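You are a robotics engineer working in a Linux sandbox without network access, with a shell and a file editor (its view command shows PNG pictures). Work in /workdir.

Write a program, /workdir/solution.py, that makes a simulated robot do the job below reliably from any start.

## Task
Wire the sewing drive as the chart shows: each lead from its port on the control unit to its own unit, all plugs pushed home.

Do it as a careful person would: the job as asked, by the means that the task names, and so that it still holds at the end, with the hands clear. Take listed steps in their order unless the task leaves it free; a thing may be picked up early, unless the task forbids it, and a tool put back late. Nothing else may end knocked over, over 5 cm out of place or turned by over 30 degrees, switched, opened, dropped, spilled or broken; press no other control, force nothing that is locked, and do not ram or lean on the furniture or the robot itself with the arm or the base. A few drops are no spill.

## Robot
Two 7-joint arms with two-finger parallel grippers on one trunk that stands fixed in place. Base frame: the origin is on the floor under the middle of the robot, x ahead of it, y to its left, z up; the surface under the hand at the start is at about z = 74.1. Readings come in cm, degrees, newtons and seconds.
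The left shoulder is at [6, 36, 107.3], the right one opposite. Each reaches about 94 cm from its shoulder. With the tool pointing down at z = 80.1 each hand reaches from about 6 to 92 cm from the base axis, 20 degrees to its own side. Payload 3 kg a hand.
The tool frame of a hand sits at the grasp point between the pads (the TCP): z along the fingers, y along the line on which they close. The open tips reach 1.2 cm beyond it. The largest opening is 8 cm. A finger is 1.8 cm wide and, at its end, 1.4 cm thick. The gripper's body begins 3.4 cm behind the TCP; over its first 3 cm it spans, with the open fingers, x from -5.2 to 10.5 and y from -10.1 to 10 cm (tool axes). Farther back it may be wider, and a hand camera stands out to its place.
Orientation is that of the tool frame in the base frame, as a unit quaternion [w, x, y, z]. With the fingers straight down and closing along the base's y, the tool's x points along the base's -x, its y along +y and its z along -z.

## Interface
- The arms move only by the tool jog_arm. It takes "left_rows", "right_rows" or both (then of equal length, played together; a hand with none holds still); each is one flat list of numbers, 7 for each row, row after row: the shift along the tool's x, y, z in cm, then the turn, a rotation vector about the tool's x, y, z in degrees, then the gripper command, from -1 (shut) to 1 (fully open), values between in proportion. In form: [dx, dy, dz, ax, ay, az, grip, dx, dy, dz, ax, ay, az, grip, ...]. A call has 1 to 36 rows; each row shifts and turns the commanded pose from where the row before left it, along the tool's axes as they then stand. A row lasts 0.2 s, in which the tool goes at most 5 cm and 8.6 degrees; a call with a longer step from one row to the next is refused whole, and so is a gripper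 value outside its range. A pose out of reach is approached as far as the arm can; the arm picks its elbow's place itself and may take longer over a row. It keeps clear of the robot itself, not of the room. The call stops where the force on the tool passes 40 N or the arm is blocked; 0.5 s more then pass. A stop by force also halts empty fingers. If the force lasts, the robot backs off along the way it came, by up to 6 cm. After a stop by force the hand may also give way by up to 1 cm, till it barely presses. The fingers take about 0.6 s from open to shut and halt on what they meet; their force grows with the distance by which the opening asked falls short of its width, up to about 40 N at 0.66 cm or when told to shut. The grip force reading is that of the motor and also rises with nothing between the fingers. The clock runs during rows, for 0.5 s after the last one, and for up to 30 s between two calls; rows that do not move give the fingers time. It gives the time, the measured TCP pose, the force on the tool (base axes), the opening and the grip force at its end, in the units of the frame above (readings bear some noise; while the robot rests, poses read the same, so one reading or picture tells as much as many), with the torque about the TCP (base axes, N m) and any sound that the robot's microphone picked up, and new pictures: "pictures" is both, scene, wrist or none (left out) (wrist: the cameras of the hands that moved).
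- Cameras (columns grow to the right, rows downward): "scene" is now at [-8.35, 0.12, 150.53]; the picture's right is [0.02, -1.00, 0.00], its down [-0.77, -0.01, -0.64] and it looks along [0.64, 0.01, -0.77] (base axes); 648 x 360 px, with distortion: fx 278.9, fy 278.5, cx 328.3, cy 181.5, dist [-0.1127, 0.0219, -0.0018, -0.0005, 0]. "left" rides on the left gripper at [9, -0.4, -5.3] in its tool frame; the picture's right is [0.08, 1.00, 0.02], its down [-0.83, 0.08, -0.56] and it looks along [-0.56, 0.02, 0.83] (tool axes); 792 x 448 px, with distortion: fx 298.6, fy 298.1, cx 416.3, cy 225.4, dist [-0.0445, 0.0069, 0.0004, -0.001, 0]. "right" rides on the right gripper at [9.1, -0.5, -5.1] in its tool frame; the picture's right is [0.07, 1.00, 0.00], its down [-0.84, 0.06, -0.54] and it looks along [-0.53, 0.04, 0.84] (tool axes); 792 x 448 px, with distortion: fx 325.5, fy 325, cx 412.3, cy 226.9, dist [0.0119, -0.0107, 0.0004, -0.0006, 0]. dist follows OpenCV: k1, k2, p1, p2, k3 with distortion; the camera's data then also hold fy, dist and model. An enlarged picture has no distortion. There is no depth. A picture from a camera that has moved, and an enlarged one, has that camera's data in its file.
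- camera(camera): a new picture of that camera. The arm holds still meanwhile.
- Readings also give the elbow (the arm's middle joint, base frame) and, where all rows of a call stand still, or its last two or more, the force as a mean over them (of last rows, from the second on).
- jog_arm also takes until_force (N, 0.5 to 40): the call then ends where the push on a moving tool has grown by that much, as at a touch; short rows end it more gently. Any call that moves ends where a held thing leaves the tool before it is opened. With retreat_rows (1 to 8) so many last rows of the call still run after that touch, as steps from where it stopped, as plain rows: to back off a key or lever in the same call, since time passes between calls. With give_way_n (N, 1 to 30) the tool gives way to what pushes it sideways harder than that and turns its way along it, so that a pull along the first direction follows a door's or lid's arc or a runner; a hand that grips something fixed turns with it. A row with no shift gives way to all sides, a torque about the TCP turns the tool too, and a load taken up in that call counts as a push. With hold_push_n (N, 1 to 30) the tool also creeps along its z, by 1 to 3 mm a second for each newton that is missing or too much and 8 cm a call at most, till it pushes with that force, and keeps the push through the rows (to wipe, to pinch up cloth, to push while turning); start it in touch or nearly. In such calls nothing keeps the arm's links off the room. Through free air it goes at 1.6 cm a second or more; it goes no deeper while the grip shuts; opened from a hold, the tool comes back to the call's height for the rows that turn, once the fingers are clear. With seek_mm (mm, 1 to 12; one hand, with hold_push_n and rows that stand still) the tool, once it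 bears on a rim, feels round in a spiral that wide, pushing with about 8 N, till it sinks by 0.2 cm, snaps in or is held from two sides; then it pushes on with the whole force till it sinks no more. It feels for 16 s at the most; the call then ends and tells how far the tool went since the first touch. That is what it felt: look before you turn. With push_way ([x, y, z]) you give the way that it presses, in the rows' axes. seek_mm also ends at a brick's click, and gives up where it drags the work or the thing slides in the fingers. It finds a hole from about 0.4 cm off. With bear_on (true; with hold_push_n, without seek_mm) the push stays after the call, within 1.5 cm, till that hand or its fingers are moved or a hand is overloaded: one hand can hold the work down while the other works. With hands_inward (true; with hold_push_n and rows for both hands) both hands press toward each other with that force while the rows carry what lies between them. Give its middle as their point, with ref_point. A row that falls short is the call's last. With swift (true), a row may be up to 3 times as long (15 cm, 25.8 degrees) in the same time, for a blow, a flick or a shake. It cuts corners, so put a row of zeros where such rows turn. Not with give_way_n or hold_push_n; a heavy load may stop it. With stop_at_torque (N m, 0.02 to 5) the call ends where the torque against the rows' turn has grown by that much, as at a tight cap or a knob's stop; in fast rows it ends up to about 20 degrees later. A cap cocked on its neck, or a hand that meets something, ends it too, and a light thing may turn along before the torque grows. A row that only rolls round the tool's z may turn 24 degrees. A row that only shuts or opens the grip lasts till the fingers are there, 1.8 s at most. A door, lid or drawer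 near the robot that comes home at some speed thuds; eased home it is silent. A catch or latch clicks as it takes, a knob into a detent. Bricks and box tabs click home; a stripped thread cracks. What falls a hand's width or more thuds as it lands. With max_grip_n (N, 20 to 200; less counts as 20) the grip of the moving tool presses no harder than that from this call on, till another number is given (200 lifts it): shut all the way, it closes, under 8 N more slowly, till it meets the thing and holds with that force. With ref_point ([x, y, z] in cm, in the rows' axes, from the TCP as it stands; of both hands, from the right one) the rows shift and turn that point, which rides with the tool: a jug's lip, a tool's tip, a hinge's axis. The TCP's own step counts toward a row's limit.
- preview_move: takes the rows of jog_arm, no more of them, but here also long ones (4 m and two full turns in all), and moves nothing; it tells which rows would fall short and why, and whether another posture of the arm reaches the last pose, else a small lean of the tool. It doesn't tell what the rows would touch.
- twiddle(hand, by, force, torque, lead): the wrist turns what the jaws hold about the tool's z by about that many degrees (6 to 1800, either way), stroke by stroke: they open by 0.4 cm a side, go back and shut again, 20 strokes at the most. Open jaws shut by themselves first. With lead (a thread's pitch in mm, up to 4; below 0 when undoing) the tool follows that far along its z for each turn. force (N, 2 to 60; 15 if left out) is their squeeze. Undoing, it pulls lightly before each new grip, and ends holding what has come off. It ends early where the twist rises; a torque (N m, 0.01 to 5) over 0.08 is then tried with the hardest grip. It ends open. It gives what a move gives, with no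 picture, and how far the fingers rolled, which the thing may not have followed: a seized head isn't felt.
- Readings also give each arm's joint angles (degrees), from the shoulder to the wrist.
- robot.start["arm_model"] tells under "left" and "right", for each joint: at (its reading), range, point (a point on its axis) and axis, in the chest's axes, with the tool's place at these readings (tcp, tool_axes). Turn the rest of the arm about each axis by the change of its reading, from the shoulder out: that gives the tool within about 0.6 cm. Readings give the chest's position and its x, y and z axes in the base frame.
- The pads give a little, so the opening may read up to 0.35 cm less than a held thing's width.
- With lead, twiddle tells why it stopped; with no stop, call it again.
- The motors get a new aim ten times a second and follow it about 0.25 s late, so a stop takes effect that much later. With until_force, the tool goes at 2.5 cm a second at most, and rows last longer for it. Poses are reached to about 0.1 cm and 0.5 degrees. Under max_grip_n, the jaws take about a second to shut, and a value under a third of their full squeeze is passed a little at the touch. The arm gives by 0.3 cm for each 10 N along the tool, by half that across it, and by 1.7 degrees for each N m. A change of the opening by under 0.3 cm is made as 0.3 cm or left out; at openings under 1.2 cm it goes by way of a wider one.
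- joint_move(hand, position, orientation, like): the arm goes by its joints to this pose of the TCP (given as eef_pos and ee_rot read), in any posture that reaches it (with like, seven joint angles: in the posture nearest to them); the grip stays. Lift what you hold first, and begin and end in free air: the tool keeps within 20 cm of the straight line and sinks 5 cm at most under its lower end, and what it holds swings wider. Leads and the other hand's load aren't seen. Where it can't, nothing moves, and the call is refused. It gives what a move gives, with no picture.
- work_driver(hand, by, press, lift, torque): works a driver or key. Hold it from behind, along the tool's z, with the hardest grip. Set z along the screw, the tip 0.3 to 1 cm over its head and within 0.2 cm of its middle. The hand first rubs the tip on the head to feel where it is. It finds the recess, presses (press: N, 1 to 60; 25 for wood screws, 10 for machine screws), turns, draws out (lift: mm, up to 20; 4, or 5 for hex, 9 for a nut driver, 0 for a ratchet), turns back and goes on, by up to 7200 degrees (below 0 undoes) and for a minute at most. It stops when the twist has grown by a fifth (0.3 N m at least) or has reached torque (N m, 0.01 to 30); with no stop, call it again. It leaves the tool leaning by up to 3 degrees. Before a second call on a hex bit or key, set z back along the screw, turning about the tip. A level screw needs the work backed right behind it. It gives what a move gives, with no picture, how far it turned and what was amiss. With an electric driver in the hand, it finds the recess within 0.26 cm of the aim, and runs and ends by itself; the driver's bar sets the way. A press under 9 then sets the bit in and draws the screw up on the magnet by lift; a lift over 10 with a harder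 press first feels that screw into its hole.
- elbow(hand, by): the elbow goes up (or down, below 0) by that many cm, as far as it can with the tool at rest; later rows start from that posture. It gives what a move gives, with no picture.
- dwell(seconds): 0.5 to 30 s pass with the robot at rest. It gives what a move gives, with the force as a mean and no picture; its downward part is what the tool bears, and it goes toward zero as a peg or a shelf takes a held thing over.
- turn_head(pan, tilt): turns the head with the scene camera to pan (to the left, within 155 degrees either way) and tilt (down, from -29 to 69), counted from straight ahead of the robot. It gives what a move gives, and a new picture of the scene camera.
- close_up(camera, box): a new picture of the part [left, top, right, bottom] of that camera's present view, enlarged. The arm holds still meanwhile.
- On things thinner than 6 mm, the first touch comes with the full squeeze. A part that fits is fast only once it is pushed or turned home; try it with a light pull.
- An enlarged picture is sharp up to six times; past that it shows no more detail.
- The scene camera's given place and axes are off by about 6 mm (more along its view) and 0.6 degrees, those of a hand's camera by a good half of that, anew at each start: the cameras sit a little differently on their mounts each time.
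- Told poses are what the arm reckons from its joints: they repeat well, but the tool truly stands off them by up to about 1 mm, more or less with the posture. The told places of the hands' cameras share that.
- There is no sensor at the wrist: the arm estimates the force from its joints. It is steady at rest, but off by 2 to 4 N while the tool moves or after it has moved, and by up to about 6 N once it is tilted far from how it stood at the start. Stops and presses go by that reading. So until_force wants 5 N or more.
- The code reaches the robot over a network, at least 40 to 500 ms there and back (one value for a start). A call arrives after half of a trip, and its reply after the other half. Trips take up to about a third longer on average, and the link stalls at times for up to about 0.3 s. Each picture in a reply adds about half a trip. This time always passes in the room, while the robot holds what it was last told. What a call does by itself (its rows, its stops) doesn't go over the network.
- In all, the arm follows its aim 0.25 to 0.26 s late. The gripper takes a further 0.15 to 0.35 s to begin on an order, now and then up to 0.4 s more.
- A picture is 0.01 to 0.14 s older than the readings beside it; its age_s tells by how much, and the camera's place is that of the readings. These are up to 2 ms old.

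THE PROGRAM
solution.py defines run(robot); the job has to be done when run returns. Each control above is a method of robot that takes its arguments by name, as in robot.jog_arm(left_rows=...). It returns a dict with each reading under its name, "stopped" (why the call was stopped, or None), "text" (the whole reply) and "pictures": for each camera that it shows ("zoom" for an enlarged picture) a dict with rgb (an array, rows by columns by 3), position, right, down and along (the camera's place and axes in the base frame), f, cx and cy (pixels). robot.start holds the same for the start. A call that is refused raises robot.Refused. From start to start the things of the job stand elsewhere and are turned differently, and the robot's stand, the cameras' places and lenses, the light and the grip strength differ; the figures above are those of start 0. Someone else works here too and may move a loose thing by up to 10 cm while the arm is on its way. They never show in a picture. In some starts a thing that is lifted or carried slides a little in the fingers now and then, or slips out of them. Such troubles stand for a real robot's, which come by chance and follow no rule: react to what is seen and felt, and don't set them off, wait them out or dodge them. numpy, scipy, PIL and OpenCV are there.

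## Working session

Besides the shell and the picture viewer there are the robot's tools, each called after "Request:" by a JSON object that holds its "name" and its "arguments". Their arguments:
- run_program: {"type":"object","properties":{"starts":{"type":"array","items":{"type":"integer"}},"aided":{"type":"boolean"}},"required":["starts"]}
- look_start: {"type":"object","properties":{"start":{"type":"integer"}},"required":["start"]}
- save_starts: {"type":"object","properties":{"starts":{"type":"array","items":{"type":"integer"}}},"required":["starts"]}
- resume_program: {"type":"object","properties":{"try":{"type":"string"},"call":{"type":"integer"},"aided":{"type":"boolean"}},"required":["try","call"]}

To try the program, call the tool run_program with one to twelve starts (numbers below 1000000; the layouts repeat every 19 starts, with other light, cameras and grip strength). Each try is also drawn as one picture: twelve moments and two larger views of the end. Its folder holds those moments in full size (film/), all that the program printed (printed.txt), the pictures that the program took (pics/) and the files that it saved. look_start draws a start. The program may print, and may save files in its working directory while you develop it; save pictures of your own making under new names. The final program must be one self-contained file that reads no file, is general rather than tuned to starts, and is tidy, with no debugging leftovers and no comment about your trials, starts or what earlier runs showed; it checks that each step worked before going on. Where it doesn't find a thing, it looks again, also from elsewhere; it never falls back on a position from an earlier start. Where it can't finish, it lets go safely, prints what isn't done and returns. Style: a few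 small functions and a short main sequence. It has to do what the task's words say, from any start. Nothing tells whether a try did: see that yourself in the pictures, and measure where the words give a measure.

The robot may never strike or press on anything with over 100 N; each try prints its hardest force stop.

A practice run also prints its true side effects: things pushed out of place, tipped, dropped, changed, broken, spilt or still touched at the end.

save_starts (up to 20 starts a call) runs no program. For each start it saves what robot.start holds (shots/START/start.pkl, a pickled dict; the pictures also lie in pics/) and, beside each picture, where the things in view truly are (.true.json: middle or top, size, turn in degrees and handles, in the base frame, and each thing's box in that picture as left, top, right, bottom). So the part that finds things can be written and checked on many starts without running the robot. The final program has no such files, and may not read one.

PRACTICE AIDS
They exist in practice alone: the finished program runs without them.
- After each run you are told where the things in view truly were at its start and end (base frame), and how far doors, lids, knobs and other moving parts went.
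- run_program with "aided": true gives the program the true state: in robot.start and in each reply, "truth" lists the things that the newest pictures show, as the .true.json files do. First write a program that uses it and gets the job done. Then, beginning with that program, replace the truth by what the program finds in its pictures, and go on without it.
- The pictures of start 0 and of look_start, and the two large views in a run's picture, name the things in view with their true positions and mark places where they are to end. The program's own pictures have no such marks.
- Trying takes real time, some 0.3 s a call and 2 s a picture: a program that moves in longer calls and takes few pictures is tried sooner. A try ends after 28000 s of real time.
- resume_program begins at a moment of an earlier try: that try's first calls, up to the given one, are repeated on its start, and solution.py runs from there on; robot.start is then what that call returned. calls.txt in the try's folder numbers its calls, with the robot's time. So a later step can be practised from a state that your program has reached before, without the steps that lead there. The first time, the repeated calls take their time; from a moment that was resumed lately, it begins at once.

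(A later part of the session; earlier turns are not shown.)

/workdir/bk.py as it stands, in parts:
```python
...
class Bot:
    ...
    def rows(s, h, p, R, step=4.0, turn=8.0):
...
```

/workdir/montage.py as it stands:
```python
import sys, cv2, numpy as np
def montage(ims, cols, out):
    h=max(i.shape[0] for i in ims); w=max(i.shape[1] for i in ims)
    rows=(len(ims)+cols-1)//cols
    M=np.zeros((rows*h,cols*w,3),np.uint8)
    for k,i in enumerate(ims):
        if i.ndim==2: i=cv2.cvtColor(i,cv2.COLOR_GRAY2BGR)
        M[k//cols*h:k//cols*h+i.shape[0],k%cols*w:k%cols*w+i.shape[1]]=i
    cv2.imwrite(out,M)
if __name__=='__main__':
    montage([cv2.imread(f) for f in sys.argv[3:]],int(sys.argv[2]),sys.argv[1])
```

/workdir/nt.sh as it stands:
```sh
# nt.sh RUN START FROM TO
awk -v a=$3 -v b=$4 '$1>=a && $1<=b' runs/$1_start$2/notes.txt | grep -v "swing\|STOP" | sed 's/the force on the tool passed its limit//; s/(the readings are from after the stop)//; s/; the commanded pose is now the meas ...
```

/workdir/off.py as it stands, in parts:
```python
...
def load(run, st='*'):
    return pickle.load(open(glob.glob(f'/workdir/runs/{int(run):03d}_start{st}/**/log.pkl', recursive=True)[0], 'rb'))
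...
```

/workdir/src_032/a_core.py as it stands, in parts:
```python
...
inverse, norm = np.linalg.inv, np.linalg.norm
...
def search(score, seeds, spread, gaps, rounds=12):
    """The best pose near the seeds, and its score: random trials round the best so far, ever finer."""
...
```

Request:
{"name": "run_program", "arguments": {"starts": [59,60,65,67,68,71,76,58,63,66,69,62], "aided": true}}

```text
start 59: the program ran to its end; ended at 1116 s after 683 calls; force stops 0; side effects: none; picture: runs/032_start59/film.png
truly, at the start (base frame, cm): red lead middle [57.1, -34.0, 74.4]; red plug middle [53.6, -22.0, 74.9], turned 8.0 degrees; red plug middle [57.4, -22.6, 74.9], turned 18.0 degrees; green lead middle [44.6, 15.8, 74.4]; green plug middle [42.1, 1.5, 74.9], turned 8.0 degrees; green plug middle [47.0, 8.0, 74.9], turned 0.0 degrees; yellow lead middle [42.9, 37.9, 74.4]; yellow plug middle [41.0, 27.3, 74.9], turned 35.0 degrees; yellow plug middle [45.2, 25.6, 74.9], turned -9.0 degrees; blue lead middle [55.8, 36.8, 74.4]; blue plug middle [48.4, 28.2, 74.9], turned -17.0 degrees; blue plug middle [55.1, 22.9, 74.9], turned -5.0 degrees; white lead middle [40.1, -22.4, 74.3]; white plug middle [46.8, -11.7, 74.9], turned -54.0 degrees; white plug middle [47.2, -14.3, 74.9], turned -24.0 degrees; wiring chart middle [86.2, 27.5, 86.6], turned -68.0 degrees
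truly, at the end (base frame, cm): red lead middle [62.7, 21.4, 83.1]; red plug middle [62.3, 32.7, 80.4], turned 97.0 degrees; red plug middle [57.3, 12.0, 80.9], turned 29.0 degrees; green lead middle [66.7, 12.4, 85.1]; green plug middle [62.9, 21.7, 79.7], turned -87.0 degrees; green plug middle [57.6, 8.0, 80.7], turned -87.0 degrees; yellow lead middle [67.2, -0.6, 84.0]; yellow plug middle [67.1, 4.5, 81.8], turned -87.0 degrees; yellow plug middle [57.7, 3.9, 80.7], turned -87.0 degrees; blue lead middle [68.1, -4.8, 85.3]; blue plug middle [57.9, -0.2, 80.7], turned -87.0 degrees; blue plug middle [64.9, -14.2, 78.6], turned -87.0 degrees; white lead middle [67.8, -13.1, 84.9]; white plug middle [65.4, -25.7, 79.3], turned 82.0 degrees; white plug middle [58.1, -4.3, 80.9], turned 103.0 degrees

start 60: the simulator could not run this start; take another

start 65: the program ran to its end; ended at 1371 s after 750 calls; force stops 0; side effects: none; picture: runs/032_start65/film.png
truly, at the start (base frame, cm): red lead middle [58.1, -28.8, 73.4]; red plug middle [58.3, -20.5, 73.9], turned -1.0 degrees; red plug middle [54.7, -15.4, 73.8], turned 33.0 degrees; green lead middle [53.7, 12.6, 73.4]; green plug middle [44.8, 3.9, 73.8], turned -45.0 degrees; green plug middle [48.7, 2.5, 73.8], turned -39.0 degrees; yellow lead middle [47.2, 37.4, 73.4]; yellow plug middle [43.0, 25.4, 73.8], turned -7.0 degrees; yellow plug middle [47.9, 25.9, 73.8], turned -18.0 degrees; blue lead middle [61.4, 35.8, 73.4]; blue plug middle [55.5, 27.3, 73.8], turned -10.0 degrees; blue plug middle [60.4, 22.0, 73.8], turned -3.0 degrees; white lead middle [51.1, -32.0, 73.4]; white plug middle [42.5, -22.5, 73.8], turned 24.0 degrees; white plug middle [52.4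, -19.3, 73.8], turned 17.0 degrees; wiring chart middle [87.5, 28.6, 86.5], turned -99.0 degrees
truly, at the end (base frame, cm): red lead middle [67.6, 18.1, 81.6]; red plug middle [66.2, 29.4, 79.1], turned 8.0 degrees; red plug middle [60.0, 8.6, 79.6], turned 85.0 degrees; green lead middle [62.9, 10.2, 81.4]; green plug middle [60.1, 4.7, 79.4], turned -89.0 degrees; green plug middle [66.3, 18.4, 78.4], turned -89.0 degrees; yellow lead middle [65.6, -3.9, 81.4]; yellow plug middle [60.2, 0.9, 79.4], turned -89.0 degrees; yellow plug middle [69.7, 0.9, 80.4], turned -89.0 degrees; blue lead middle [70.4, -8.3, 83.4]; blue plug middle [60.2, -3.1, 79.4], turned -89.0 degrees; blue plug middle [66.7, -17.6, 77.4], turned -89.0 degrees; white lead middle [64.8, -17.3, 81.3]; white plug middle [60.2, -7.0, 79.6], turned 85.0 degrees; white plug middle [66.9, -29.1, 78.1], turned 30.0 degrees; wiring chart middle [87.5, 28.6, 86.5], turned -99.0 degrees
Setback: the hanging red plug is not to be seen.

start 67: the program ran to its end; ended at 1618 s after 890 calls; force stops 0; side effects: none; picture: runs/032_start67/film.png
truly, at the start (base frame, cm): red lead middle [58.0, -33.0, 75.2]; red plug middle [58.2, -19.8, 75.7], turned -7.0 degrees; red plug middle [63.0, -23.1, 75.7], turned -6.0 degrees; green lead middle [48.6, 5.7, 75.2]; green plug middle [47.3, -4.0, 75.7], turned 8.0 degrees; green plug middle [52.1, -3.3, 75.7], turned 8.0 degrees; yellow lead middle [46.9, 24.9, 75.2]; yellow plug middle [44.6, 12.8, 75.7], turned 1.0 degrees; yellow plug middle [49.4, 12.8, 75.7], turned 0.0 degrees; blue lead middle [53.8, 28.4, 75.2]; blue plug middle [57.0, 16.2, 75.7], turned 30.0 degrees; blue plug middle [61.1, 18.7, 75.7], turned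 31.0 degrees; white lead middle [48.3, -29.5, 75.2]; white plug middle [45.7, -17.2, 75.7], turned 4.0 degrees; white plug middle [53.3, -18.3, 75.7], turned -9.0 degrees; wiring chart middle [90.2, 28.2, 88.0], turned -83.0 degrees
truly, at the end (base frame, cm): red lead middle [70.7, 13.7, 85.4]; red plug middle [61.5, 4.7, 81.7], turned 83.0 degrees; red plug middle [67.0, 25.1, 81.2], turned 100.0 degrees; green lead middle [68.5, 5.1, 82.5]; green plug middle [61.6, 0.6, 81.5], turned -88.0 degrees; green plug middle [67.4, 14.1, 80.5], turned -88.0 degrees; yellow lead middle [69.3, 0.5, 81.7]; yellow plug middle [71.1, -3.2, 82.6], turned -88.0 degrees; yellow plug middle [61.8, -3.5, 81.5], turned -87.0 degrees; blue lead middle [72.1, -12.5, 84.8]; blue plug middle [61.9, -7.7, 81.6], turned -88.0 degrees; blue plug middle [68.4, -21.8, 79.4], turned -88.0 degrees; white lead middle [70.5, -19.5, 84.3]; white plug middle [68.6, -33.3, 80.1], turned 82.0 degrees; white plug middle [62.0, -11.7, 81.7], turned 176.0 degrees
Setback: the green plug does not go in.
Setback: the white plug does not go in.

start 68: the program ran to its end; ended at 1122 s after 704 calls; force stops 0; side effects: none; picture: runs/032_start68/film.png
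truly, at the start (base frame, cm): red lead middle [66.2, -50.0, 74.1]; red plug middle [61.3, -38.9, 74.5], turned 44.0 degrees; red plug middle [65.6, -38.6, 74.6], turned 22.0 degrees; green lead middle [53.2, -5.9, 74.0]; green plug middle [50.7, -16.1, 74.5], turned 46.0 degrees; green plug middle [58.5, -18.5, 74.5], turned 4.0 degrees; yellow lead middle [62.0, 18.4, 74.7]; yellow plug middle [52.0, 11.3, 74.5], turned -61.0 degrees; yellow plug middle [58.9, 8.4, 74.8], turned -13.0 degrees; blue lead middle [65.9, 18.8, 74.2]; blue plug middle [61.9, 5.6, 74.5], turned -5.0 degrees; blue plug middle [71.1, 7.9, 74.5], turned 3.0 degrees; white lead middle [54.3, -40.8, 74.0]; white plug middle [51.6, -28.7, 74.5], turned -8.0 degrees; white plug middle [60.0, -29.3, 74.5], turned -8.0 degrees
truly, at the end (base frame, cm): red lead middle [77.5, 3.0, 83.7]; red plug middle [67.7, -4.5, 80.7], turned 104.0 degrees; red plug middle [75.0, 15.0, 80.2], turned 58.0 degrees; green lead middle [74.7, -5.1, 83.8]; green plug middle [67.3, -8.7, 80.5], turned -94.0 degrees; green plug middle [74.3, 4.1, 79.4], turned -94.0 degrees; yellow lead middle [76.3, -9.0, 84.8]; yellow plug middle [67.0, -13.0, 80.5], turned -94.0 degrees; yellow plug middle [76.2, -13.5, 81.6], turned -94.0 degrees; blue lead middle [76.5, -23.1, 83.6]; blue plug middle [66.7, -17.2, 80.5], turned -93.0 degrees; blue plug middle [71.8, -31.8, 78.4], turned -94.0 degrees; white lead middle [70.3, -31.9, 82.4]; white plug middle [66.4, -21.4, 80.7], turned 81.0 degrees; white plug middle [70.7, -43.3, 79.1], turned 24.0 degrees

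start 71: the program ran to its end; ended at 1163 s after 682 calls; force stops 0; side effects: none; picture: runs/032_start71/film.png
truly, at the start (base frame, cm): red lead middle [37.9, -46.3, 74.7]; red plug middle [47.8, -36.6, 75.1], turned -59.0 degrees; red plug middle [47.3, -43.5, 75.1], turned -65.0 degrees; green lead middle [40.9, -8.8, 74.7]; green plug middle [39.0, -21.6, 75.1], turned -6.0 degrees; green plug middle [43.8, -19.5, 75.1], turned -10.0 degrees; yellow lead middle [39.8, 17.1, 74.7]; yellow plug middle [37.4, 6.6, 75.1], turned 8.0 degrees; yellow plug middle [39.7, 4.1, 75.1], turned -2.0 degrees; blue lead middle [55.0, 19.9, 74.8]; blue plug middle [45.8, 10.5, 75.1], turned -31.0 degrees; blue plug middle [54.7, 7.6, 75.2], turned -22.0 degrees; white lead middle [28.1, -46.5, 74.6]; white plug middle [33.5, -35.1, 75.1], turned -31.0 degrees; white plug middle [35.9, -38.5, 75.1], turned -31.0 degrees; wiring chart middle [83.0, 11.5, 87.6], turned -100.0 degrees
truly, at the end (base frame, cm): red lead middle [56.3, -0.5, 80.9]; red plug middle [59.2, 10.8, 80.3], turned 80.0 degrees; red plug middle [50.8, -9.3, 80.8], turned 40.0 degrees; green lead middle [57.3, -9.1, 81.2]; green plug middle [50.4, -13.1, 80.6], turned -96.0 degrees; green plug middle [58.1, -0.2, 79.6], turned -96.0 degrees; yellow lead middle [59.5, -12.7, 83.7]; yellow plug middle [50.0, -17.0, 80.6], turned -95.0 degrees; yellow plug middle [59.6, -17.9, 81.6], turned -95.0 degrees; blue lead middle [59.0, -27.7, 83.8]; blue plug middle [49.7, -20.8, 80.6], turned -96.0 degrees; blue plug middle [54.6, -36.0, 78.6], turned -95.0 degrees; white lead middle [54.7, -35.8, 83.4]; white plug middle [49.3, -24.6, 80.8], turned 127.0 degrees; white plug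 middle [53.6, -47.5, 79.3], turned 77.0 degrees

start 76: the program ran to its end; ended at 1531 s after 818 calls; force stops 0; side effects: none; picture: runs/032_start76/film.png
truly, at the start (base frame, cm): red lead middle [61.5, -37.4, 74.4]; red plug middle [59.1, -26.2, 74.8], turned 21.0 degrees; red plug middle [67.7, -26.4, 74.8], turned -31.0 degrees; green lead middle [52.0, 8.7, 74.4]; green plug middle [52.1, -1.3, 74.8], turned 2.0 degrees; green plug middle [55.4, -2.4, 74.8], turned 7.0 degrees; yellow lead middle [51.7, 30.4, 74.5]; yellow plug middle [48.1, 19.1, 74.8], turned 2.0 degrees; yellow plug middle [52.3, 18.1, 74.8], turned -8.0 degrees; blue lead middle [58.7, 27.2, 74.6]; blue plug middle [59.5, 17.5, 74.8], turned -14.0 degrees; blue plug middle [60.2, 14.5, 74.8], turned -14.0 degrees; white lead middle [45.7, -33.0, 74.4]; white plug middle [45.7, -22.3, 74.8], turned -24.0 degrees; white plug middle [48.8, -20.7, 74.8], turned -6.0 degrees; wiring chart middle [92.4, 19.0, 87.2], turned -78.0 degrees
truly, at the end (base frame, cm): red lead middle [73.0, 15.4, 81.5]; red plug middle [63.7, 6.7, 80.4], turned 105.0 degrees; red plug middle [70.6, 27.4, 79.9], turned 75.0 degrees; green lead middle [63.7, 8.3, 81.6]; green plug middle [63.7, 2.9, 80.2], turned -91.0 degrees; green plug middle [70.4, 16.5, 79.2], turned -91.0 degrees; yellow lead middle [71.5, 2.9, 80.6]; yellow plug middle [73.3, -1.1, 81.2], turned -91.0 degrees; yellow plug middle [63.6, -1.0, 80.2], turned -91.0 degrees; blue lead middle [73.1, -9.3, 84.1]; blue plug middle [63.5, -4.7, 80.2], turned -91.0 degrees; blue plug middle [69.7, -19.5, 78.3], turned -90.0 degrees; white lead middle [72.3, -18.3, 84.1]; white plug middle [69.6, -31.0, 78.9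], turned 79.0 degrees; white plug middle [63.4, -8.5, 80.5], turned 96.0 degrees
Setback: the hanging blue plug is not to be seen.
Setback: the hanging blue plug is not to be seen.
Setback: the hanging blue plug is not to be seen.
Setback: the fingers met something on their way down.

start 58: the program ran to its end; ended at 2506 s after 1157 calls; force stops 0; side effects: drive blue lead a is still touched; picture: runs/032_start58/film.png
truly, at the start (base frame, cm): red lead middle [71.3, -41.0, 74.7]; red plug middle [63.3, -34.2, 75.0], turned 49.0 degrees; red plug middle [66.1, -29.2, 75.0], turned 26.0 degrees; green lead middle [54.3, 4.3, 74.7]; green plug middle [54.5, -8.1, 75.0], turned -4.0 degrees; green plug middle [59.3, -5.8, 75.0], turned 10.0 degrees; yellow lead middle [58.0, 27.4, 74.7]; yellow plug middle [56.1, 15.4, 75.0], turned 6.0 degrees; yellow plug middle [64.7, 16.3, 75.0], turned 20.0 degrees; blue lead middle [81.9, 12.7, 78.0]; blue plug middle [73.8, 3.7, 75.0], turned -10.0 degrees; blue plug middle [84.4, 3.3, 75.0], turned 15.0 degrees; white lead middle [51.5, -39.4, 74.7]; white plug middle [50.0, -26.8, 75.0], turned 0.0 degrees; white plug middle [55.7, -28.9, 75.0], turned -9.0 degrees
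truly, at the end (base frame, cm): red lead middle [75.5, 7.5, 82.7]; red plug middle [76.6, 20.7, 80.0], turned 99.0 degrees; red plug middle [69.7, -0.4, 80.4], turned 10.0 degrees; green lead middle [76.2, 0.7, 80.8]; green plug middle [69.7, -4.1, 80.3], turned -91.0 degrees; green plug middle [76.4, 9.7, 79.3], turned -91.0 degrees; yellow lead middle [79.0, -2.8, 82.7]; yellow plug middle [69.7, -7.8, 80.3], turned -90.0 degrees; yellow plug middle [79.6, -7.9, 81.3], turned -91.0 degrees; blue lead middle [62.4, 25.7, 106.4]; blue plug middle [67.7, 22.1, 122.1], turned 179.0 degrees; blue plug middle [62.9, 24.9, 87.5], turned 134.0 degrees; white lead middle [75.4, -25.5, 82.4]; white plug middle [69.6, -15.1, 80.4], turned 87.0 degrees; white plug middle [76.2, -37.8, 79.1], turned 23.0 degrees; wiring chart middle [101.6, 12.0, 88.2], turned -90.0 degrees
Setback: the fingers missed the hanging blue plug.
Setback: the fingers missed the hanging blue plug.
Setback: the fingers missed the hanging blue plug.
Setback: the fingers missed the hanging blue plug.
Setback: the fingers missed the hanging blue plug.
Setback: the fingers missed the hanging blue plug.
Setback: the grip on the blue plug failed.
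Setback: the fingers missed the hanging blue plug.
Setback: the fingers missed the hanging blue plug.
Setback: the fingers missed the hanging blue plug.
time up

start 63: the program ran to its end; ended at 2415 s after 1209 calls; force stops 0; side effects: drive white lead b is still touched; picture: runs/032_start63/film.png
truly, at the start (base frame, cm): red lead middle [50.2, -51.0, 74.0]; red plug middle [46.9, -38.6, 74.4], turned 1.0 degrees; red plug middle [51.7, -40.0, 74.4], turned 25.0 degrees; green lead middle [37.2, -9.6, 74.0]; green plug middle [37.1, -19.7, 74.4], turned 32.0 degrees; green plug middle [41.4, -22.6, 74.4], turned 25.0 degrees; yellow lead middle [36.9, 21.9, 74.0]; yellow plug middle [35.5, 10.0, 74.4], turned -2.0 degrees; yellow plug middle [41.0, 10.0, 74.4], turned 17.0 degrees; blue lead middle [44.1, 18.5, 74.2]; blue plug middle [49.5, 4.5, 74.4], turned 12.0 degrees; blue plug middle [52.4, 14.6, 74.4], turned 19.0 degrees; white lead middle [44.1, -41.0, 74.0]; white plug middle [37.7, -32.9, 74.4], turned 63.0 degrees; white plug middle [45.6, -30.8, 74.4], turned 69.0 degrees; wiring chart middle [81.6, 10.1, 86.1], turned -78.0 degrees
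truly, at the end (base frame, cm): red plug middle [53.2, -5.4, 80.5], turned 43.0 degrees; green plug middle [53.2, -9.6, 80.4], turned -89.0 degrees; white lead middle [46.5, 39.0, 94.9]; white plug middle [46.4, 41.7, 75.3], turned 109.0 degrees; white plug middle [46.8, 40.3, 115.5], turned -81.0 degrees; wiring chart middle [81.6, 10.1, 86.1], turned -78.0 degrees
Setback: stopped in row 2 (right hand): the force on the tool changed by as much as was asked; the commanded pose now lies on the row's line, as far along as the tool got.
Setback: the white plug has slid in the fingers.
Setback: the fingers missed the hanging white plug.
Setback: the hanging white plug is not to be seen.
Setback: the hanging white plug is not to be seen.
Setback: the hanging white plug is not to be seen.
Setback: the hanging white plug is not to be seen.
time up

start 66: the simulator could not run this start; take another

start 69: the program ran to its end; ended at 1643 s after 942 calls; force stops 1, the hardest at 42 N; side effects: none; picture: runs/032_start69/film.png
truly, at the start (base frame, cm): red lead middle [59.3, -37.9, 74.3]; red plug middle [55.3, -26.4, 74.8], turned 8.0 degrees; red plug middle [62.4, -25.7, 74.8], turned -10.0 degrees; green lead middle [52.2, 8.1, 74.3]; green plug middle [49.2, 1.5, 74.8], turned -33.0 degrees; green plug middle [53.2, -1.2, 74.8], turned -33.0 degrees; yellow lead middle [50.5, 31.0, 74.3]; yellow plug middle [49.8, 19.2, 74.8], turned 14.0 degrees; yellow plug middle [55.4, 19.0, 74.8], turned 15.0 degrees; blue lead middle [69.3, 33.0, 74.3]; blue plug middle [62.9, 22.8, 74.8], turned -29.0 degrees; blue plug middle [64.6, 21.6, 74.8], turned -24.0 degrees; white lead middle [55.5, -25.1, 74.4]; white plug middle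 [52.4, -16.6, 74.8], turned 52.0 degrees; white plug middle [49.7, -13.6, 74.8], turned 6.0 degrees
truly, at the end (base frame, cm): red lead middle [71.2, 14.9, 83.0]; red plug middle [72.0, 26.2, 80.3], turned 82.0 degrees; red plug middle [64.8, 6.4, 80.9], turned 22.0 degrees; green lead middle [74.0, 7.6, 83.4]; green plug middle [71.3, 15.3, 79.6], turned -94.0 degrees; green plug middle [64.4, 2.3, 80.7], turned -94.0 degrees; yellow lead middle [72.1, 1.6, 80.8]; yellow plug middle [73.4, -2.3, 81.7], turned -93.0 degrees; yellow plug middle [64.2, -1.8, 80.7], turned -94.0 degrees; blue lead middle [70.5, -11.2, 80.9]; blue plug middle [63.9, -6.0, 80.7], turned 86.0 degrees; blue plug middle [69.1, -20.6, 78.5], turned 86.0 degrees; white lead middle [72.2, -20.1, 82.1]; white plug middle [68.2, -32.1, 79.3], turned 118.0 degrees; white plug middle [63.7, -10.1, 80.9], turned 63.0 degrees
Setback: the hanging blue plug is not to be seen.
Setback: the blue plug does not go in.

start 62: the simulator could not run this start; take another
```

```bash
cd /workdir; grep LEAD runs/032_start58/notes.txt | tr '\n' ' '; echo; sh nt.sh 032 58 0 2600 150 | grep -v "joints\| far \|survey\|socket" | awk '/LEAD/{p=($3=="blue")} p' | head -70
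```

```text
  23.6 LEAD yellow  271.3 LEAD green  548.3 LEAD blue 1162.9 LEAD blue 1611.5 LEAD blue 1674.8 LEAD red 1955.2 LEAD white 2227.8 LEAD blue 
 548.3 LEAD blue
 548.3 choice [73.87 3.93 75.01] 0.73 cost 0.15 2.9 0.7 #96 true [ 0.01 0.05 -0.23] tilt 86/90 yaw -6
 548.3 choice [84.54 3.64 74.96] 0.66 cost 4.98 2.9 -1.2 #96 true [ 0.11 -0.36 0.03] tilt 113/90 yaw -55
 568.9 choice [73.93 3.86 75. ] 0.6 cost 0.15 2.9 0.6 #98 true [ 0. 0.1 -0.18] tilt 91/90 yaw -1
 568.9 choice [84.53 3.43 74.99] 0.55 cost 4.05 2.9 0.9 #98 true [-0.02 0.16 -0.09] tilt 88/90 yaw -0
 581.8 down 0.03 2.8873279765399724 [-0. -0. -1.]
 583.9 picked 1.59
 635.4 near [0.64 0.68 0.68 0.68] [-165. 25. -29.] #102 true [ 0.01 -0.05 -0.04] tilt 38/38 yaw -1
 688.2 near [0.52 0.52 0.58 0.58] [175. -24. 32.] #108 true [-0.04 -0.08 -0.13] tilt 39/38 yaw 0
 696.8 before #112 true [-0.04 -0.08 -0.13] tilt 39/38 yaw -1 -34 -24 42
 708.8 held 0.44 1.62 [ 0.15 -0.05 -0.27] [ 0. 2. -16.] #114 true [ 0.13 -0. -0.17] tilt 3/5 yaw 0
 762.2 near [0.7 0.7 0.41 0.7 ] [91. -0. 7.] #118 true [-0.19 0.16 -0.08] tilt 7/6 yaw 2
 809.0 near [0.73 0.72 0.64 0.76] [-177. -1. -6.] #124 true [ 0.1 0.14 -0.05] tilt 6/6 yaw -1
 818.5 before #128 true [ 0.04 -0.44 -0.05] tilt 6/6 yaw 0 6 1 2
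 827.8 held 0.55 1.62 [ 0.1 0.07 -0.41] [-0. 0. 11.] #130 true [ 0.02 -0.14 -0.13] tilt 24/22 yaw 0
 880.9 near [0.46 0.46 0.45 0.44] [-167. -29. 56.] #134 true [ 0.06 -0.08 -0.2 ] tilt 61/60 yaw -2
 919.9 near [0.46 0.46 0.47 0.47] [-15. 37. -51.] #140 true [ 0.07 0.09 -0.28] tilt 60/60 yaw 2
 928.7 before #144 true [ 0.07 0.09 -0.28] tilt 60/60 yaw 2 -58 -33 66
 933.5 SETBACK the fingers missed the hanging blue plug [] 
 976.0 near [0.44 0.44 0.44 0.47] [-165. -32. 60.] #148 true [ 0.04 -0.09 -0.11] tilt 65/64 yaw -1
1016.0 near [0.41 0.42 0.42 0.41] [164. -34. 63.] #154 true [ 0.12 -0.08 -0.17] tilt 68/64 yaw 0
1024.8 before #158 true [ 0.12 -0.08 -0.17] tilt 68/64 yaw 0 -68 -27 76
1029.4 SETBACK the fingers missed the hanging blue plug [] 
1069.8 near [0.43 0.45 0.42 0.45] [-167. -32. 58.] #162 true [ 0.03 -0.04 -0.32] tilt 63/64 yaw 1
1108.9 near [0.45 0.45 0.33 0.44] [-13. 38. -55.] #168 true [ 0.02 0.15 -0.08] tilt 63/64 yaw 2
1118.1 before #172 true [ 0.02 0.15 -0.08] tilt 63/64 yaw 2 -61 -37 69
1122.4 SETBACK the fingers missed the hanging blue plug [] 
1162.9 LEAD blue
1162.9 choice [62.12 -2.34 75.06] 0.76 cost 0.62 2.9 -0.8 #179 true [-0.09 0.4 -0.22] tilt 96/90 yaw 9
1162.9 choice [62.22 24.45 75.01] 0.63 cost 0.0 2.9 -0.2 #179 true [-0.05 -0.42 -0.16] tilt 102/90 yaw -23
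1173.4 choice [62.22 24.31 75.2 ] 0.6 cost 0.0 2.9 -0.0 #181 true [-0.06 0.24 -0.18] tilt 91/90 yaw -3
1184.6 down 0.03 2.8873279765399724 [ 0. -0. -1.]
1187.4 picked 1.23
1236.4 near [0.51 0.51 0.38 0.52] [-132. -30. 54.] #185 true [-0.11 0.07 -0.21] tilt 60/60 yaw -4
1286.1 near [0.44 0.44 0.38 0.42] [165. -37. 53.] #191 true [-0.01 -0.04 -0.26] tilt 62/60 yaw -0
1296.4 before #195 true [-0.01 -0.04 -0.26] tilt 62/60 yaw -0 -60 -34 68
1301.6 SETBACK the fingers missed the hanging blue plug [] 
1349.3 near [0.39 0.41 0.36 0.47] [-131. -33. 57.] #199 true [-0.07 -0.06 -0.2 ] tilt 63/64 yaw -1
1399.4 near [0.46 0.46 0.47 0.45] [169. -35. 58.] #205 true [ 0.07 -0.08 -0.22] tilt 64/64 yaw -0
1409.8 before #209 true [ 0.07 -0.08 -0.22] tilt 64/64 yaw -0 -63 -35 71
1415.4 SETBACK the fingers missed the hanging blue plug [] 
1462.7 near [0.37 0.36 0.35 0.33] [ 23. -1. -64.] #213 true [-0.2 0.13 -0.16] tilt 64/64 yaw 25
1505.6 near [0.36 0.34 0.31 0.34] [ 39. 16. -65.] #219 true [-0.17 0.28 -0.02] tilt 67/64 yaw -10
1551.5 near [0.4 0.4 0.4 0.43] [-14. 39. -55.] #225 true [ 0.05 0.1 -0.05] tilt 64/64 yaw 2
1562.2 before #229 true [ 0.05 0.1 -0.05] tilt 64/64 yaw 2 -62 -37 70
1567.1 SETBACK the fingers missed the hanging blue plug [] 
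1611.5 LEAD blue
1611.5 choice [58.34 -4.19 75.09] 0.76 cost 0.1 2.9 0.0 #236 true [-0.07 0.38 -0.13] tilt 90/90 yaw 0
1611.5 choice [61.77 25.17 75.02] 0.6 cost 0.01 2.9 -0.2 #236 true [-0.51 0.03 -0.21] tilt 105/76 yaw 82
1634.7 choice [58.3 -4.14 75.25] 0.56 cost 0.1 2.9 -0.0 #238 true [-0.02 0.21 -0.13] tilt 91/90 yaw 0
1646.2 down 0.06 2.8873279765399724 [ 0. 0. -1.]
1648.7 picked 1.98
1650.4 SETBACK the grip on the blue plug failed [] 
2227.8 LEAD blue
2227.8 choice [59.07 -3.35 75.16] 0.72 cost 0.36 2.9 0.1 #327 true [-0.11 0.24 -0.12] tilt 85/90 yaw -8
2227.8 choice [61.75 24.93 75.09] 0.63 cost 0.0 2.9 0.0 #327 true [-0.15 -0.3 -0.1 ] tilt 88/82 yaw 89
2243.8 choice [61.82 24.73 75.17] 0.57 cost 0.0 2.9 0.1 #329 true [ 0.12 -0.28 -0.29] tilt 81/82 yaw -6
2255.8 down 0.1 2.8873279765399724 [ 0. -0. -1.]
2258.4 picked 1.26
2306.5 near [0.32 0.32 0.32 0.33] [ 0. -11. -67.] #333 true [-0.19 -0.36 1.19] tilt 67/64 yaw 44
2317.7 before #337 true [ 0.68 -1.3 -1.3 ] tilt 67/63 yaw 70 -67 11 75
2323.7 SETBACK the fingers missed the hanging blue plug [] 
2372.9 near [0.32 0.32 0.32 0.32] [ -0. -7. -67.] #341 true [-0.1 -0.48 0.96] tilt 67/64 yaw 45
2384.0 before #345 true [ 0.75 -1.59 -1.34] tilt 67/63 yaw 68 -67 7 75
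2389.1 SETBACK the fingers missed the hanging blue plug [] 
2437.8 near [0.39 0.4 0.36 0.41] [-129. -19. 64.] #349 true [ 0.05 0.14 -0.34] tilt 65/64 yaw -6
2489.1 near [0.41 0.4 0.41 0.45] [-13. 38. -55.] #355 true [-0.01 0.1 -0.06] tilt 63/64 yaw 2
2499.8 before #359 true [-0.01 0.1 -0.06] tilt 63/64 yaw 2 -62 -37 70
2504.8 SETBACK the fingers missed the hanging blue plug [] 
2504.8 real 4893 cpu 283
```

```bash
cd /workdir && grep LEAD runs/032_start63/notes.txt | tr '\n' ' '; echo; sh nt.sh 032 63 0 2600 150 | grep -v "joints\|survey\|socket" | awk '/LEAD/{p=($3=="white")} p' | head -90
```

```text
  22.2 LEAD blue  253.8 LEAD yellow  531.2 LEAD green  810.7 LEAD red 1049.1 LEAD white 1753.2 LEAD white 
1049.1 LEAD white
1049.1 choice [ 38.63 -31.38 74.38] 0.68 cost 0.09 2.6 0.0 #184 true [-0. -0.08 -0.24] tilt 88/90 yaw 1
1049.1 choice [ 45.91 -30.8 74.38] 0.62 cost 0.28 2.6 -0.7 #184 true [-0.02 -0.01 -0.32] tilt 90/90 yaw 0
1062.0 choice [ 45.76 -30.73 74.45] 0.62 cost 0.15 2.6 0.0 #186 true [ 0.06 -0.01 -0.16] tilt 90/90 yaw -0
1062.0 choice [ 39.31 -31.85 74.4 ] 0.37 cost 0.08 2.6 -0.2 #186 true [ 0.31 -0.09 -1.01] tilt 107/90 yaw -0
1073.2 down 0.06 2.6225536226233412 [ 0. -0. -1.]
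1075.1 picked 1.37
1119.0 far 0.56 [3.6 1.9 1.1] [ 6. -1. 18.] #189 true [ 0.08 -0.05 0.07] tilt 18/19 yaw 87
1122.4 near [0.55 0.55 0.55 0.56] [124. 16. -8.] #190 true [-0.09 -0.08 0.07] tilt 18/19 yaw -32
1130.6 before #194 true [-0.09 -0.08 0.07] tilt 18/19 yaw -32 18 -3 -10
1140.3 held 0.49 1.4 [ 0.01 0.01 -0.01] [-0. 1. 23.] #196 true [-0.11 -0.06 -0.06] tilt 36/35 yaw 74
1195.0 far 0.29 [ 0.7 -0. 2.9] [-22. 5. -13.] #199 true [-0.06 0.21 -1.16] tilt 14/40 yaw 69
1199.2 near [0.27 0.3 0.3 0.27] [ 35. -11. -24.] #200 true [ 0.1 -0.11 -1. ] tilt 26/40 yaw 12
1208.6 before #204 true [ 0.1 -0.11 -1. ] tilt 26/40 yaw 12 -25 -5 26
1218.8 held 0.32 1.4 [ 0.13 -0.06 0.06] [ 0. 2. -7.] #206 true [ 0.02 0.04 -1.28] tilt 7/9 yaw 40
1277.5 far 0.44 [ 3.5 0. -0.9] [ 88. -26. 0.] #209 true [-0.11 -0.02 0.07] tilt 26/25 yaw -10
1280.7 near [0.42 0.43 0.42 0.42] [150. -12. 22.] #210 true [-0.05 0.07 -0.02] tilt 25/25 yaw -72
1290.2 before #214 true [-0.17 -0.25 -0.14] tilt 25/26 yaw -74 -25 -2 33
1300.5 held 0.44 1.4 [ 0.27 0.1 -0.26] [-0. -2. -6.] #216 true [ 0.21 -0.06 -0.01] tilt 7/6 yaw -81
1305.7 held 0.39 1.4 [ 0.3 -0.05 -0.07] [-1. -4. -7.] #217 true [-0.05 0.1 -1.18] tilt 14/2 yaw 39
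1311.4 held 0.35 1.4 [ 0.35 -0.07 -0.2 ] [-1. -6. -7.] #221 true [-0.16 0.21 -1. ] tilt 9/22 yaw 39
1317.5 SETBACK stopped in row 2 (right hand): the force on the tool changed by as much as was asked; the commanded pose now lies on the row's line, as
1322.8 held 0.39 1.4 [ 0.18 0. -0.96] [ 0. 0. -7.] #223 true [ 0.17 -0.02 -0.21] tilt 13/2 yaw 41
1329.8 held 0.37 1.4 [ 0.07 -0.1 -1.14] [ 0. 1. -7.] #227 true [ 0.2 0.06 -0.08] tilt 7/22 yaw 39
1329.8 SETBACK the white plug has slid in the fingers [] 
1386.6 far 0.41 [2.3 0.1 2.7] [ 91. -54. -5.] #231 true [0. 0.18 0.13] tilt 54/54 yaw -63
1389.8 near [0.34 0.4 0.39 0.36] [131. -50. 27.] #232 true [0.07 0.17 0.15] tilt 55/54 yaw 77
1432.4 far 0.32 [ 1.4 -0.1 3.8] [150. -28. 21.] #237 true [-0.12 0.08 -1.39] tilt 35/54 yaw 57
1435.5 near [0.34 0.33 0.29 0.31] [139. -32. 17.] #238 true [ 0.05 0.15 -0.88] tilt 36/54 yaw 68
1445.6 before #242 true [ 0.05 0.15 -0.88] tilt 36/54 yaw 68 -34 -13 35
1454.9 held 0.36 1.37 [0. 0. 0.] [ -0. 0. -18.] #244 true [ 0.01 0.1 -1.09] tilt 5/24 yaw 19
1478.1 UNLIKE [-69. 48. 82. 155. -81. 29. 12.] [-36. 24. 55. 142. -54. 48. -18.] [-85. 45. 113. 152. -45. 47. -20.]
1517.5 far 0.28 [1.1 0.4 1.8] [-28. 24. -42.] #247 true [-0.3 0.28 -0.9 ] tilt 48/42 yaw 61
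1521.7 near [0.37 0.37 0.35 0.36] [-13. 6. -40.] #248 true [-0.18 -0.01 0.29] tilt 41/42 yaw 46
1531.7 before #252 true [ 0.11 -0.33 -0.04] tilt 41/43 yaw 50 -41 5 41
1542.1 held 0.45 1.4 [ 0.13 0.01 -0.04] [ -1. -1. -21.] #254 true [ 0.25 -0.01 -0.22] tilt 8/12 yaw 16
1601.8 far 0.36 [2.3 0.7 1. ] [ -6. 0. -42.] #257 true [-0.17 -0.04 0.33] tilt 42/43 yaw 37
1605.2 near [0.38 0.37 0.37 0.37] [-14. 6. -40.] #258 true [-0.17 -0.07 0.26] tilt 41/43 yaw 45
1616.4 before #262 true [ 0.14 -0.26 -0.1 ] tilt 41/43 yaw 48 -41 5 41
1626.1 held 0.42 1.4 [ 0.23 -0.02 -0.12] [ -1. -2. -21.] #264 true [ 0.13 0.1 -0.17] tilt 9/11 yaw 22
1683.8 far 0.26 [1.4 0.8 2.2] [ -8. 6. -24.] #267 true [ 0.03 -0.14 -1.33] tilt 25/43 yaw 40
1687.2 near [0.34 0.24 0.25 0.33] [ -9. 2. -44.] #268 true [-0.19 -0.05 0.13] tilt 44/43 yaw 41
1697.7 before #272 true [ 0.06 -0.26 0.04] tilt 44/43 yaw 43 -44 7 44
1708.0 held 0.47 1.4 [ 0.18 -0.02 -0.08] [ -1. -1. -24.] #274 true [ 0.07 0.03 -0.18] tilt 11/13 yaw 15
1753.2 LEAD white
1753.2 choice [44.04 4.97 74.38] 0.57 cost 0.04 2.6 0.0 #281 true [ 0.02 -0.11 -0.11] tilt 87/90 yaw 0
1753.2 choice [48.05 32.6 74.38] 0.56 cost 0.03 2.6 0.1 #281 true [-0.03 -0.17 -0.35] tilt 86/90 yaw 4
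1768.0 choice [43.95 4.98 74.39] 0.56 cost 0.02 2.6 -0.0 #283 true [ 0.05 -0.08 -0.03] tilt 91/90 yaw -2
1778.3 down 0.09 2.6225536226233412 [ 0. -0. -1.]
1780.6 picked 1.37
1830.1 far 0.3 [ 1.1 -2.4 4.3] [-12. 3. -25.] #286 true [ 1.09 -0.33 -3.16] tilt 25/42 yaw -76
1833.4 near [0.28 0.29 0.29 0.29] [154. -6. 19.] #287 true [-1.28 -0.06 -2.94] tilt 20/42 yaw -62
1844.5 before #291 true [-1.28 -0.06 -2.94] tilt 20/42 yaw -62 -20 3 20
1848.7 SETBACK the fingers missed the hanging white plug [] 
1890.6 far 0.4 [ 3.5 -2.9 2. ] [-10. 3. -43.] #294 true [-0.2 -0. 0.15] tilt 43/45 yaw -76
1894.1 near [0.34 0.35 0.34 0.37] [-177. 11. 42.] #295 true [ 0.15 -0.08 0.05] tilt 43/45 yaw -89
1938.2 far 0.39 [ 3.4 -2.9 2. ] [ 6. -12. -42.] #300 true [-0.1 0.06 0.09] tilt 43/44 yaw 88
1941.7 near [0.35 0.35 0.36 0.37] [-173. 14. 42.] #301 true [ 0.1 -0.05 0.16] tilt 44/44 yaw 87
1952.0 before #305 true [-0.2 0.53 -0.32] tilt 44/45 yaw -84 -43 8 44
1962.2 held 0.46 1.4 [ 0.1 -0.09 -0.24] [ -1. -2. -24.] #307 true [ 0.49 0.01 -0.46] tilt 11/10 yaw 66
2018.8 far 0.25 [0.2 4.5 2.5] [ 35. -45. -42.] #310 true [-0.57 -0.05 -3.22] tilt 59/39 yaw 3
2022.1 near [0.26 0.24 0.25 0.25] [ 14. -29. -60.] #311 true [-0.82 -0.16 -2.93] tilt 64/39 yaw 25
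2022.1 SETBACK the hanging white plug is not to be seen ['take_hanging_plug:874', 'present_plug:856'] 
2070.5 far 0.31 [3.1 4. 0.5] [-22. 3. -48.] #314 true [-0.05 -0.24 0.32] tilt 48/39 yaw 60
2074.1 near [0.38 0.38 0.36 0.36] [ -7. -19. -35.] #315 true [ 0.13 -0.01 -0.06] tilt 39/39 yaw 45
2085.5 before #319 true [ 0.13 -0.01 -0.06] tilt 39/39 yaw 45 -34 -23 42
2095.9 held 0.37 1.4 [0. 0. 0.] [ -0. 0. -16.] #321 true [ 0.15 0.03 -0.32] tilt 3/7 yaw 65
2148.6 far 0.37 [ 0.6 1.1 -4.9] [-34. 27. -32.] #324 true [-0.24 -0.2 0.14] tilt 41/39 yaw -48
2152.1 near [0.3 0.33 0.3 0.3 ] [-41. 31. -27.] #325 true [-0.16 -0.26 0.13] tilt 40/39 yaw -41
2162.6 before #329 true [ 0.48 -0.22 -0.21] tilt 40/39 yaw -36 -40 -3 41
2172.7 held 0.39 1.37 [-0.1 -0.03 -0.43] [ -1. -2. -22.] #331 true [ 0.55 0.05 -0.45] tilt 10/6 yaw 76
2230.2 far 0.32 [0.5 3.8 1.5] [ 57. -54. -23.] #334 true [-0.52 0.47 -2.01] tilt 57/27 yaw -4
2233.8 near [0.28 0.27 0.27 0.27] [ 27. -41. -48.] #335 true [-0.8 0.52 -2.12] tilt 60/27 yaw 27
2233.8 SETBACK the hanging white plug is not to be seen ['take_hanging_plug:874', 'present_plug:856'] 
2281.7 far 0.45 [ 1.8 3.5 -0.2] [ 24. -19. -19.] #338 true [-0.01 -0.11 -0.04] tilt 27/27 yaw 30
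2285.2 near [0.44 0.43 0.44 0.44] [141. -10. 25.] #339 true [-0.1 0.02 -0.07] tilt 27/27 yaw -87
2295.8 before #343 true [-0.1 0.02 -0.07] tilt 27/27 yaw -87 -26 -9 34
2305.5 held 0.46 1.4 [-0.07 0.07 -0.29] [ 0. 1. -8.] #345 true [ 0.53 -0.05 -0.16] tilt 6/4 yaw 90
2362.2 far 0.17 [ 2.4 -0.4 4.7] [120. -29. 9.] #348 true [ -5.71 2.16 -13.7 ] tilt 30/54 yaw -28
2362.2 SETBACK the hanging white plug is not to be seen ['take_hanging_plug:874', 'present_plug:856'] 
2407.4 far 0.27 [ 4.4 -1.2 4.3] [ 77. -22. -9.] #351 true [ 0.52 1.56 -12.18] tilt 23/53 yaw 53
2410.7 near [0.28 0.28 0.28 0.28] [-107. 20. 9.] #352 true [ -0.55 -1.34 -12.12] tilt 22/53 yaw 57
2410.7 SETBACK the hanging white plug is not to be seen ['take_hanging_plug:874', 'present_plug:856'] 
2410.7 real 5163 cpu 227
```

```bash
cd /workdir && cat sh2.py; python sh2.py 4 32:63:198,32:63:199,32:63:200,32:63:206,32:63:236,32:63:237,32:63:238,32:63:244,32:63:285,32:63:286,32:63:287,32:63:311,32:58:108,32:58:114,32:58:134,32:58:144
```

```text
from off import *
ims=[]; cols=int(sys.argv[1]); w=min(1500//cols,792)
for a in sys.argv[2:]:
    r,s,idx=a.split(':'); L=load(r,s)
    for k in idx.split(','):
        for i in ([int(k)] if k.lstrip('-').isdigit() else [i for i,e in enumerate(L) if k in (e['tag'],f"{e['tag']}.{e['colour']}")]):
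            e=L[i]; ims.append(label(cv2.resize(bgr(e),(w,w*448//792),interpolation=cv2.INTER_AREA),f"{s}: {i} {e['tag']} {e.get('time')}"))
montage(ims,cols,'v/a.png')Traceback (most recent call last):
  File "/workdir/sh2.py", line 4, in <module>
    r,s,idx=a.split(':'); L=load(r,s)
    ^^^^^^^
ValueError: too many values to unpack (expected 3)
```

```bash
cd /workdir && cat > t_kink.py <<'E'
import glob,re,numpy as np,collections
D=collections.defaultdict(list); rows=[]
for f in sorted(glob.glob('runs/03*_start*/notes.txt')):
    n=0; first=True; hp=[]
    for l in open(f):
        w=l.split()
        if len(w)<2: continue
        if w[1]=='LEAD': n=0; first=True; col=w[2]; hp=[]; seq=[]; rows.append((f[5:-10],col,seq))
        m=re.search(r' near .*true \[(.*?)\] tilt (\d+)/([\d.]+) ',l)
        if m and first: D[n].append(float(m[3])); first=False; seq.append(f't{int(float(m[3]))}')
        if w[1]=='before': got=True; seq.append(f'({w[-3]},{w[-2]})')
        if w[1]=='held' and not first:
            m=re.search(r' held \S+ \S+ \[(.*?)\] \[(.*?)\]',l); seq.append('h%d'%float(m[2].split()[2])); n+=1; first=True
for n in sorted(D): print(n,len(D[n]),np.percentile(D[n],[10,50,75,90,97,100]))
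for r in rows:
    if sum(s[0]=='h' for s in r[2])>2: print(r[0],r[1],' '.join(r[2]))
E
python t_kink.py
```

```text
0 155 [ 2.    3.    9.   23.8  46.04 64.  ]
1 147 [12.  14.  16.  25.4 40.  51. ]
2 8 [22.3  33.   38.25 45.3  55.59 60.  ]
3 2 [29.7  40.5  47.25 51.3  53.19 54.  ]
4 2 [43.1  47.5  50.25 51.9  52.67 53.  ]
5 1 [43. 43. 43. 43. 43. 43.]
6 1 [43. 43. 43. 43. 43. 43.]
031_start44 blue t4 (-1,-5) h4 t17 (-18,6) h2 t16 (-17,6) h3
032_start63 white t19 (18,-3) h23 t40 (-25,-5) h-7 t25 (-25,-2) h-6 t54 (-34,-13) h-18 t42 (-41,5) h-21 t43 (-41,5) h-21 t43 (-44,7) h-24
032_start63 white t42 (-20,3) (-43,8) h-24 t39 (-34,-23) h-16 t39 (-40,-3) h-22 t27 (-26,-9) h-8 t53
032_start67 green t16 (-8,-15) h8 t19 (-13,-15) h5 t38 (-31,-28) h-11
032_start67 white t2 (-3,-1) h9 t15 (-14,1) h5 t32 (-3,32) h10
032_start69 blue t1 (-26,-2) h-7 t12 (2,12) h10 t34 (-20,-30) h0
```

```bash
cd /workdir && python sh2.py 4 32:63:198,199,200,206,236,237,238,244,285,286,287,311 32:58:108,114,134,144
```

```text
(no output)
```

View /workdir/v/a.png

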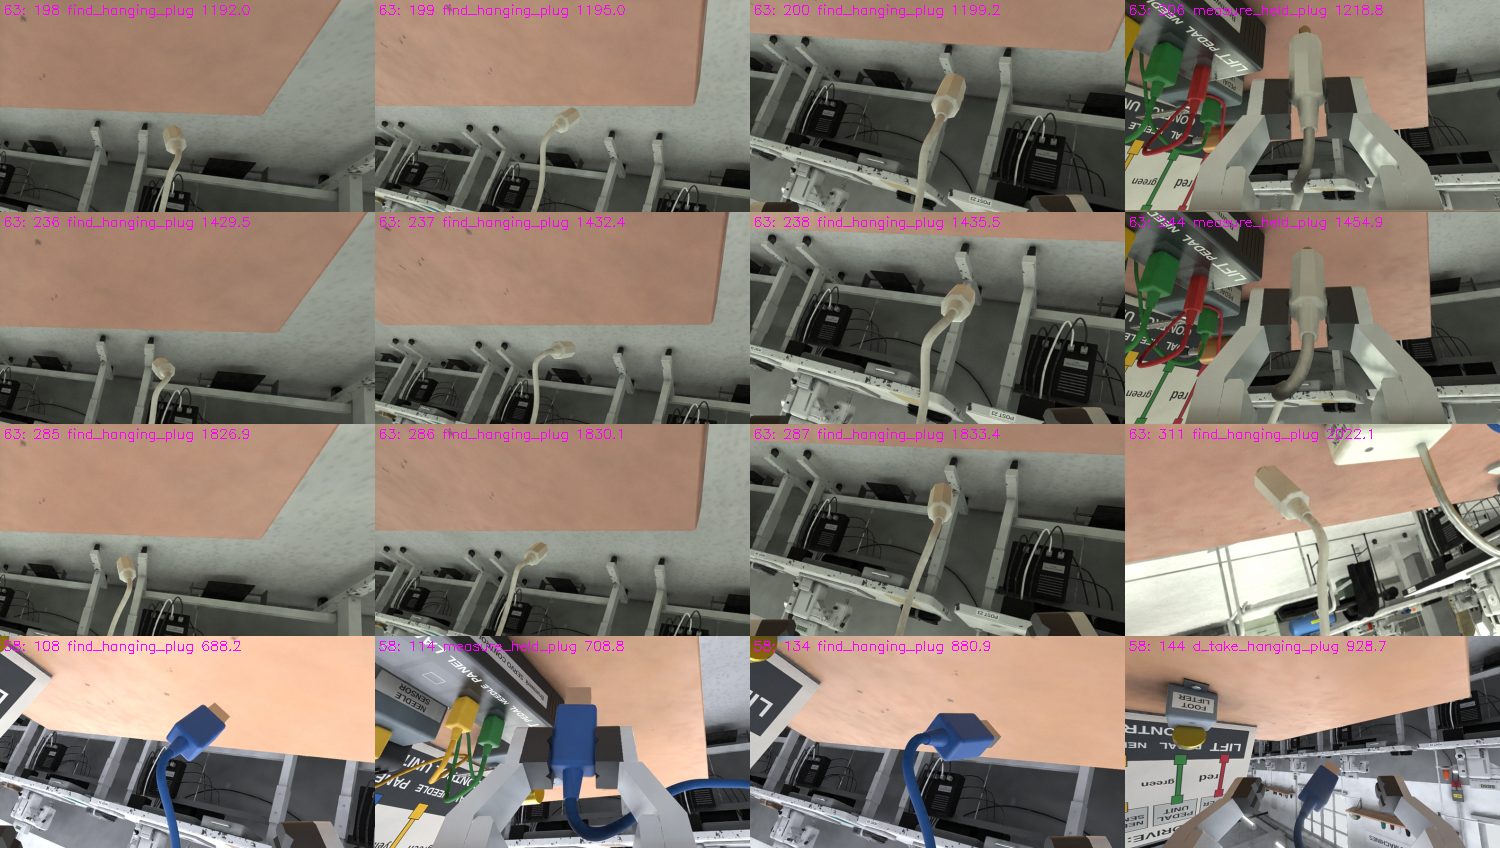

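```bash
cd /workdir; cat > t_kink2.py <<'E'
from off import *
import re
out=[]
for f in sorted(glob.glob('runs/03*_start*/notes.txt')):
    run,st=int(f[5:8]),int(f[14:-10]); L=load(run,st); cur=None
    for l in open(f):
        w=l.split()
        if len(w)<2: continue
        if w[1]=='LEAD': cur=dict(run=run,st=st,col=w[2],t=[[],[],[]],n=0,fresh=False); out.append(cur)
        if cur is None: continue
        if w[1]=='down':
            e=[e for e in L if e['tag']=='d_pick_up' and abs(e['time']-float(w[0]))<.2][0]; P=e['poses'][e['cam']]
            cur.update(hand=e['cam'],ahead=(inverse(P)@e['place'])[0,2]<0)
        if w[1]=='picked': cur['w']=w[2]
        m=re.search(r' near .*true \[(.*?)\] tilt (\d+)/([\d.]+) ',l)
        if m and cur['n']<3: cur['t'][cur['n']].append(int(float(m[3]))); cur['fresh']=True
        if w[1]=='held' and cur['fresh']: cur['n']+=1; cur['fresh']=False
out=[c for c in out if c['t'][1]]
for h in('left','right'):
    for a in(True,False):
        T=[c['t'][1][0] for c in out if c['hand']==h and c['ahead']==a]; print(h,a,len(T),np.percentile(T,[0,25,50,75,90,100]) if T else '')
for c in out:
    if c['t'][1][0]>=22 or c['t'][0][0]>=25: print(c['run'],c['st'],c['st']%19,c['col'],c['hand'],c['ahead'],c['w'],c['t'])
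E
python t_kink2.py
```

```text
left True 12 [ 9.   12.75 15.   36.75 39.   41.  ]
left False 54 [ 5.   13.   14.   15.75 18.   40.  ]
right True 31 [12. 13. 14. 21. 40. 51.]
right False 50 [12.  13.  14.  16.5 18.  28. ]
30 20 1 blue left False 1.59 [[38, 38], [5, 6], []]
30 24 5 green left False 1.79 [[9, 9], [26, 26], []]
30 26 7 green right True 1.57 [[17, 17], [51], []]
30 26 7 white left True 1.15 [[13], [36, 36, 36], []]
30 28 9 white right False 1.22 [[40], [22, 22, 22], []]
30 31 12 green left False 1.82 [[2, 2], [40], []]
30 31 12 white right False 1.35 [[13], [28], []]
30 35 16 green right True 1.6 [[3, 3], [22], []]
30 35 16 white left True 1.17 [[12, 12, 12], [41, 41, 41], []]
30 35 16 white right True 1.17 [[39], [43], []]
31 44 6 white right True 1.38 [[19], [40], []]
31 44 6 white right True 1.37 [[43, 43], [25], []]
31 45 7 green right True 1.6 [[17, 17], [51], []]
31 50 12 green left False 1.84 [[2, 2], [40], []]
31 50 12 white right False 1.36 [[27], [17], []]
31 52 14 white left True 1.24 [[32], [39, 39, 38], []]
31 54 16 green right True 0.29 [[3], [25], []]
32 58 1 blue left False 1.59 [[38, 38], [6, 6], [60, 60, 64, 64, 64, 64]]
32 63 6 white right True 1.37 [[19], [40], [25]]
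32 63 6 white left True 1.37 [[42, 45, 44], [39, 39], [39]]
32 69 12 green left False 1.84 [[2, 2], [40], []]
32 69 12 white right False 1.37 [[13], [27], []]
```

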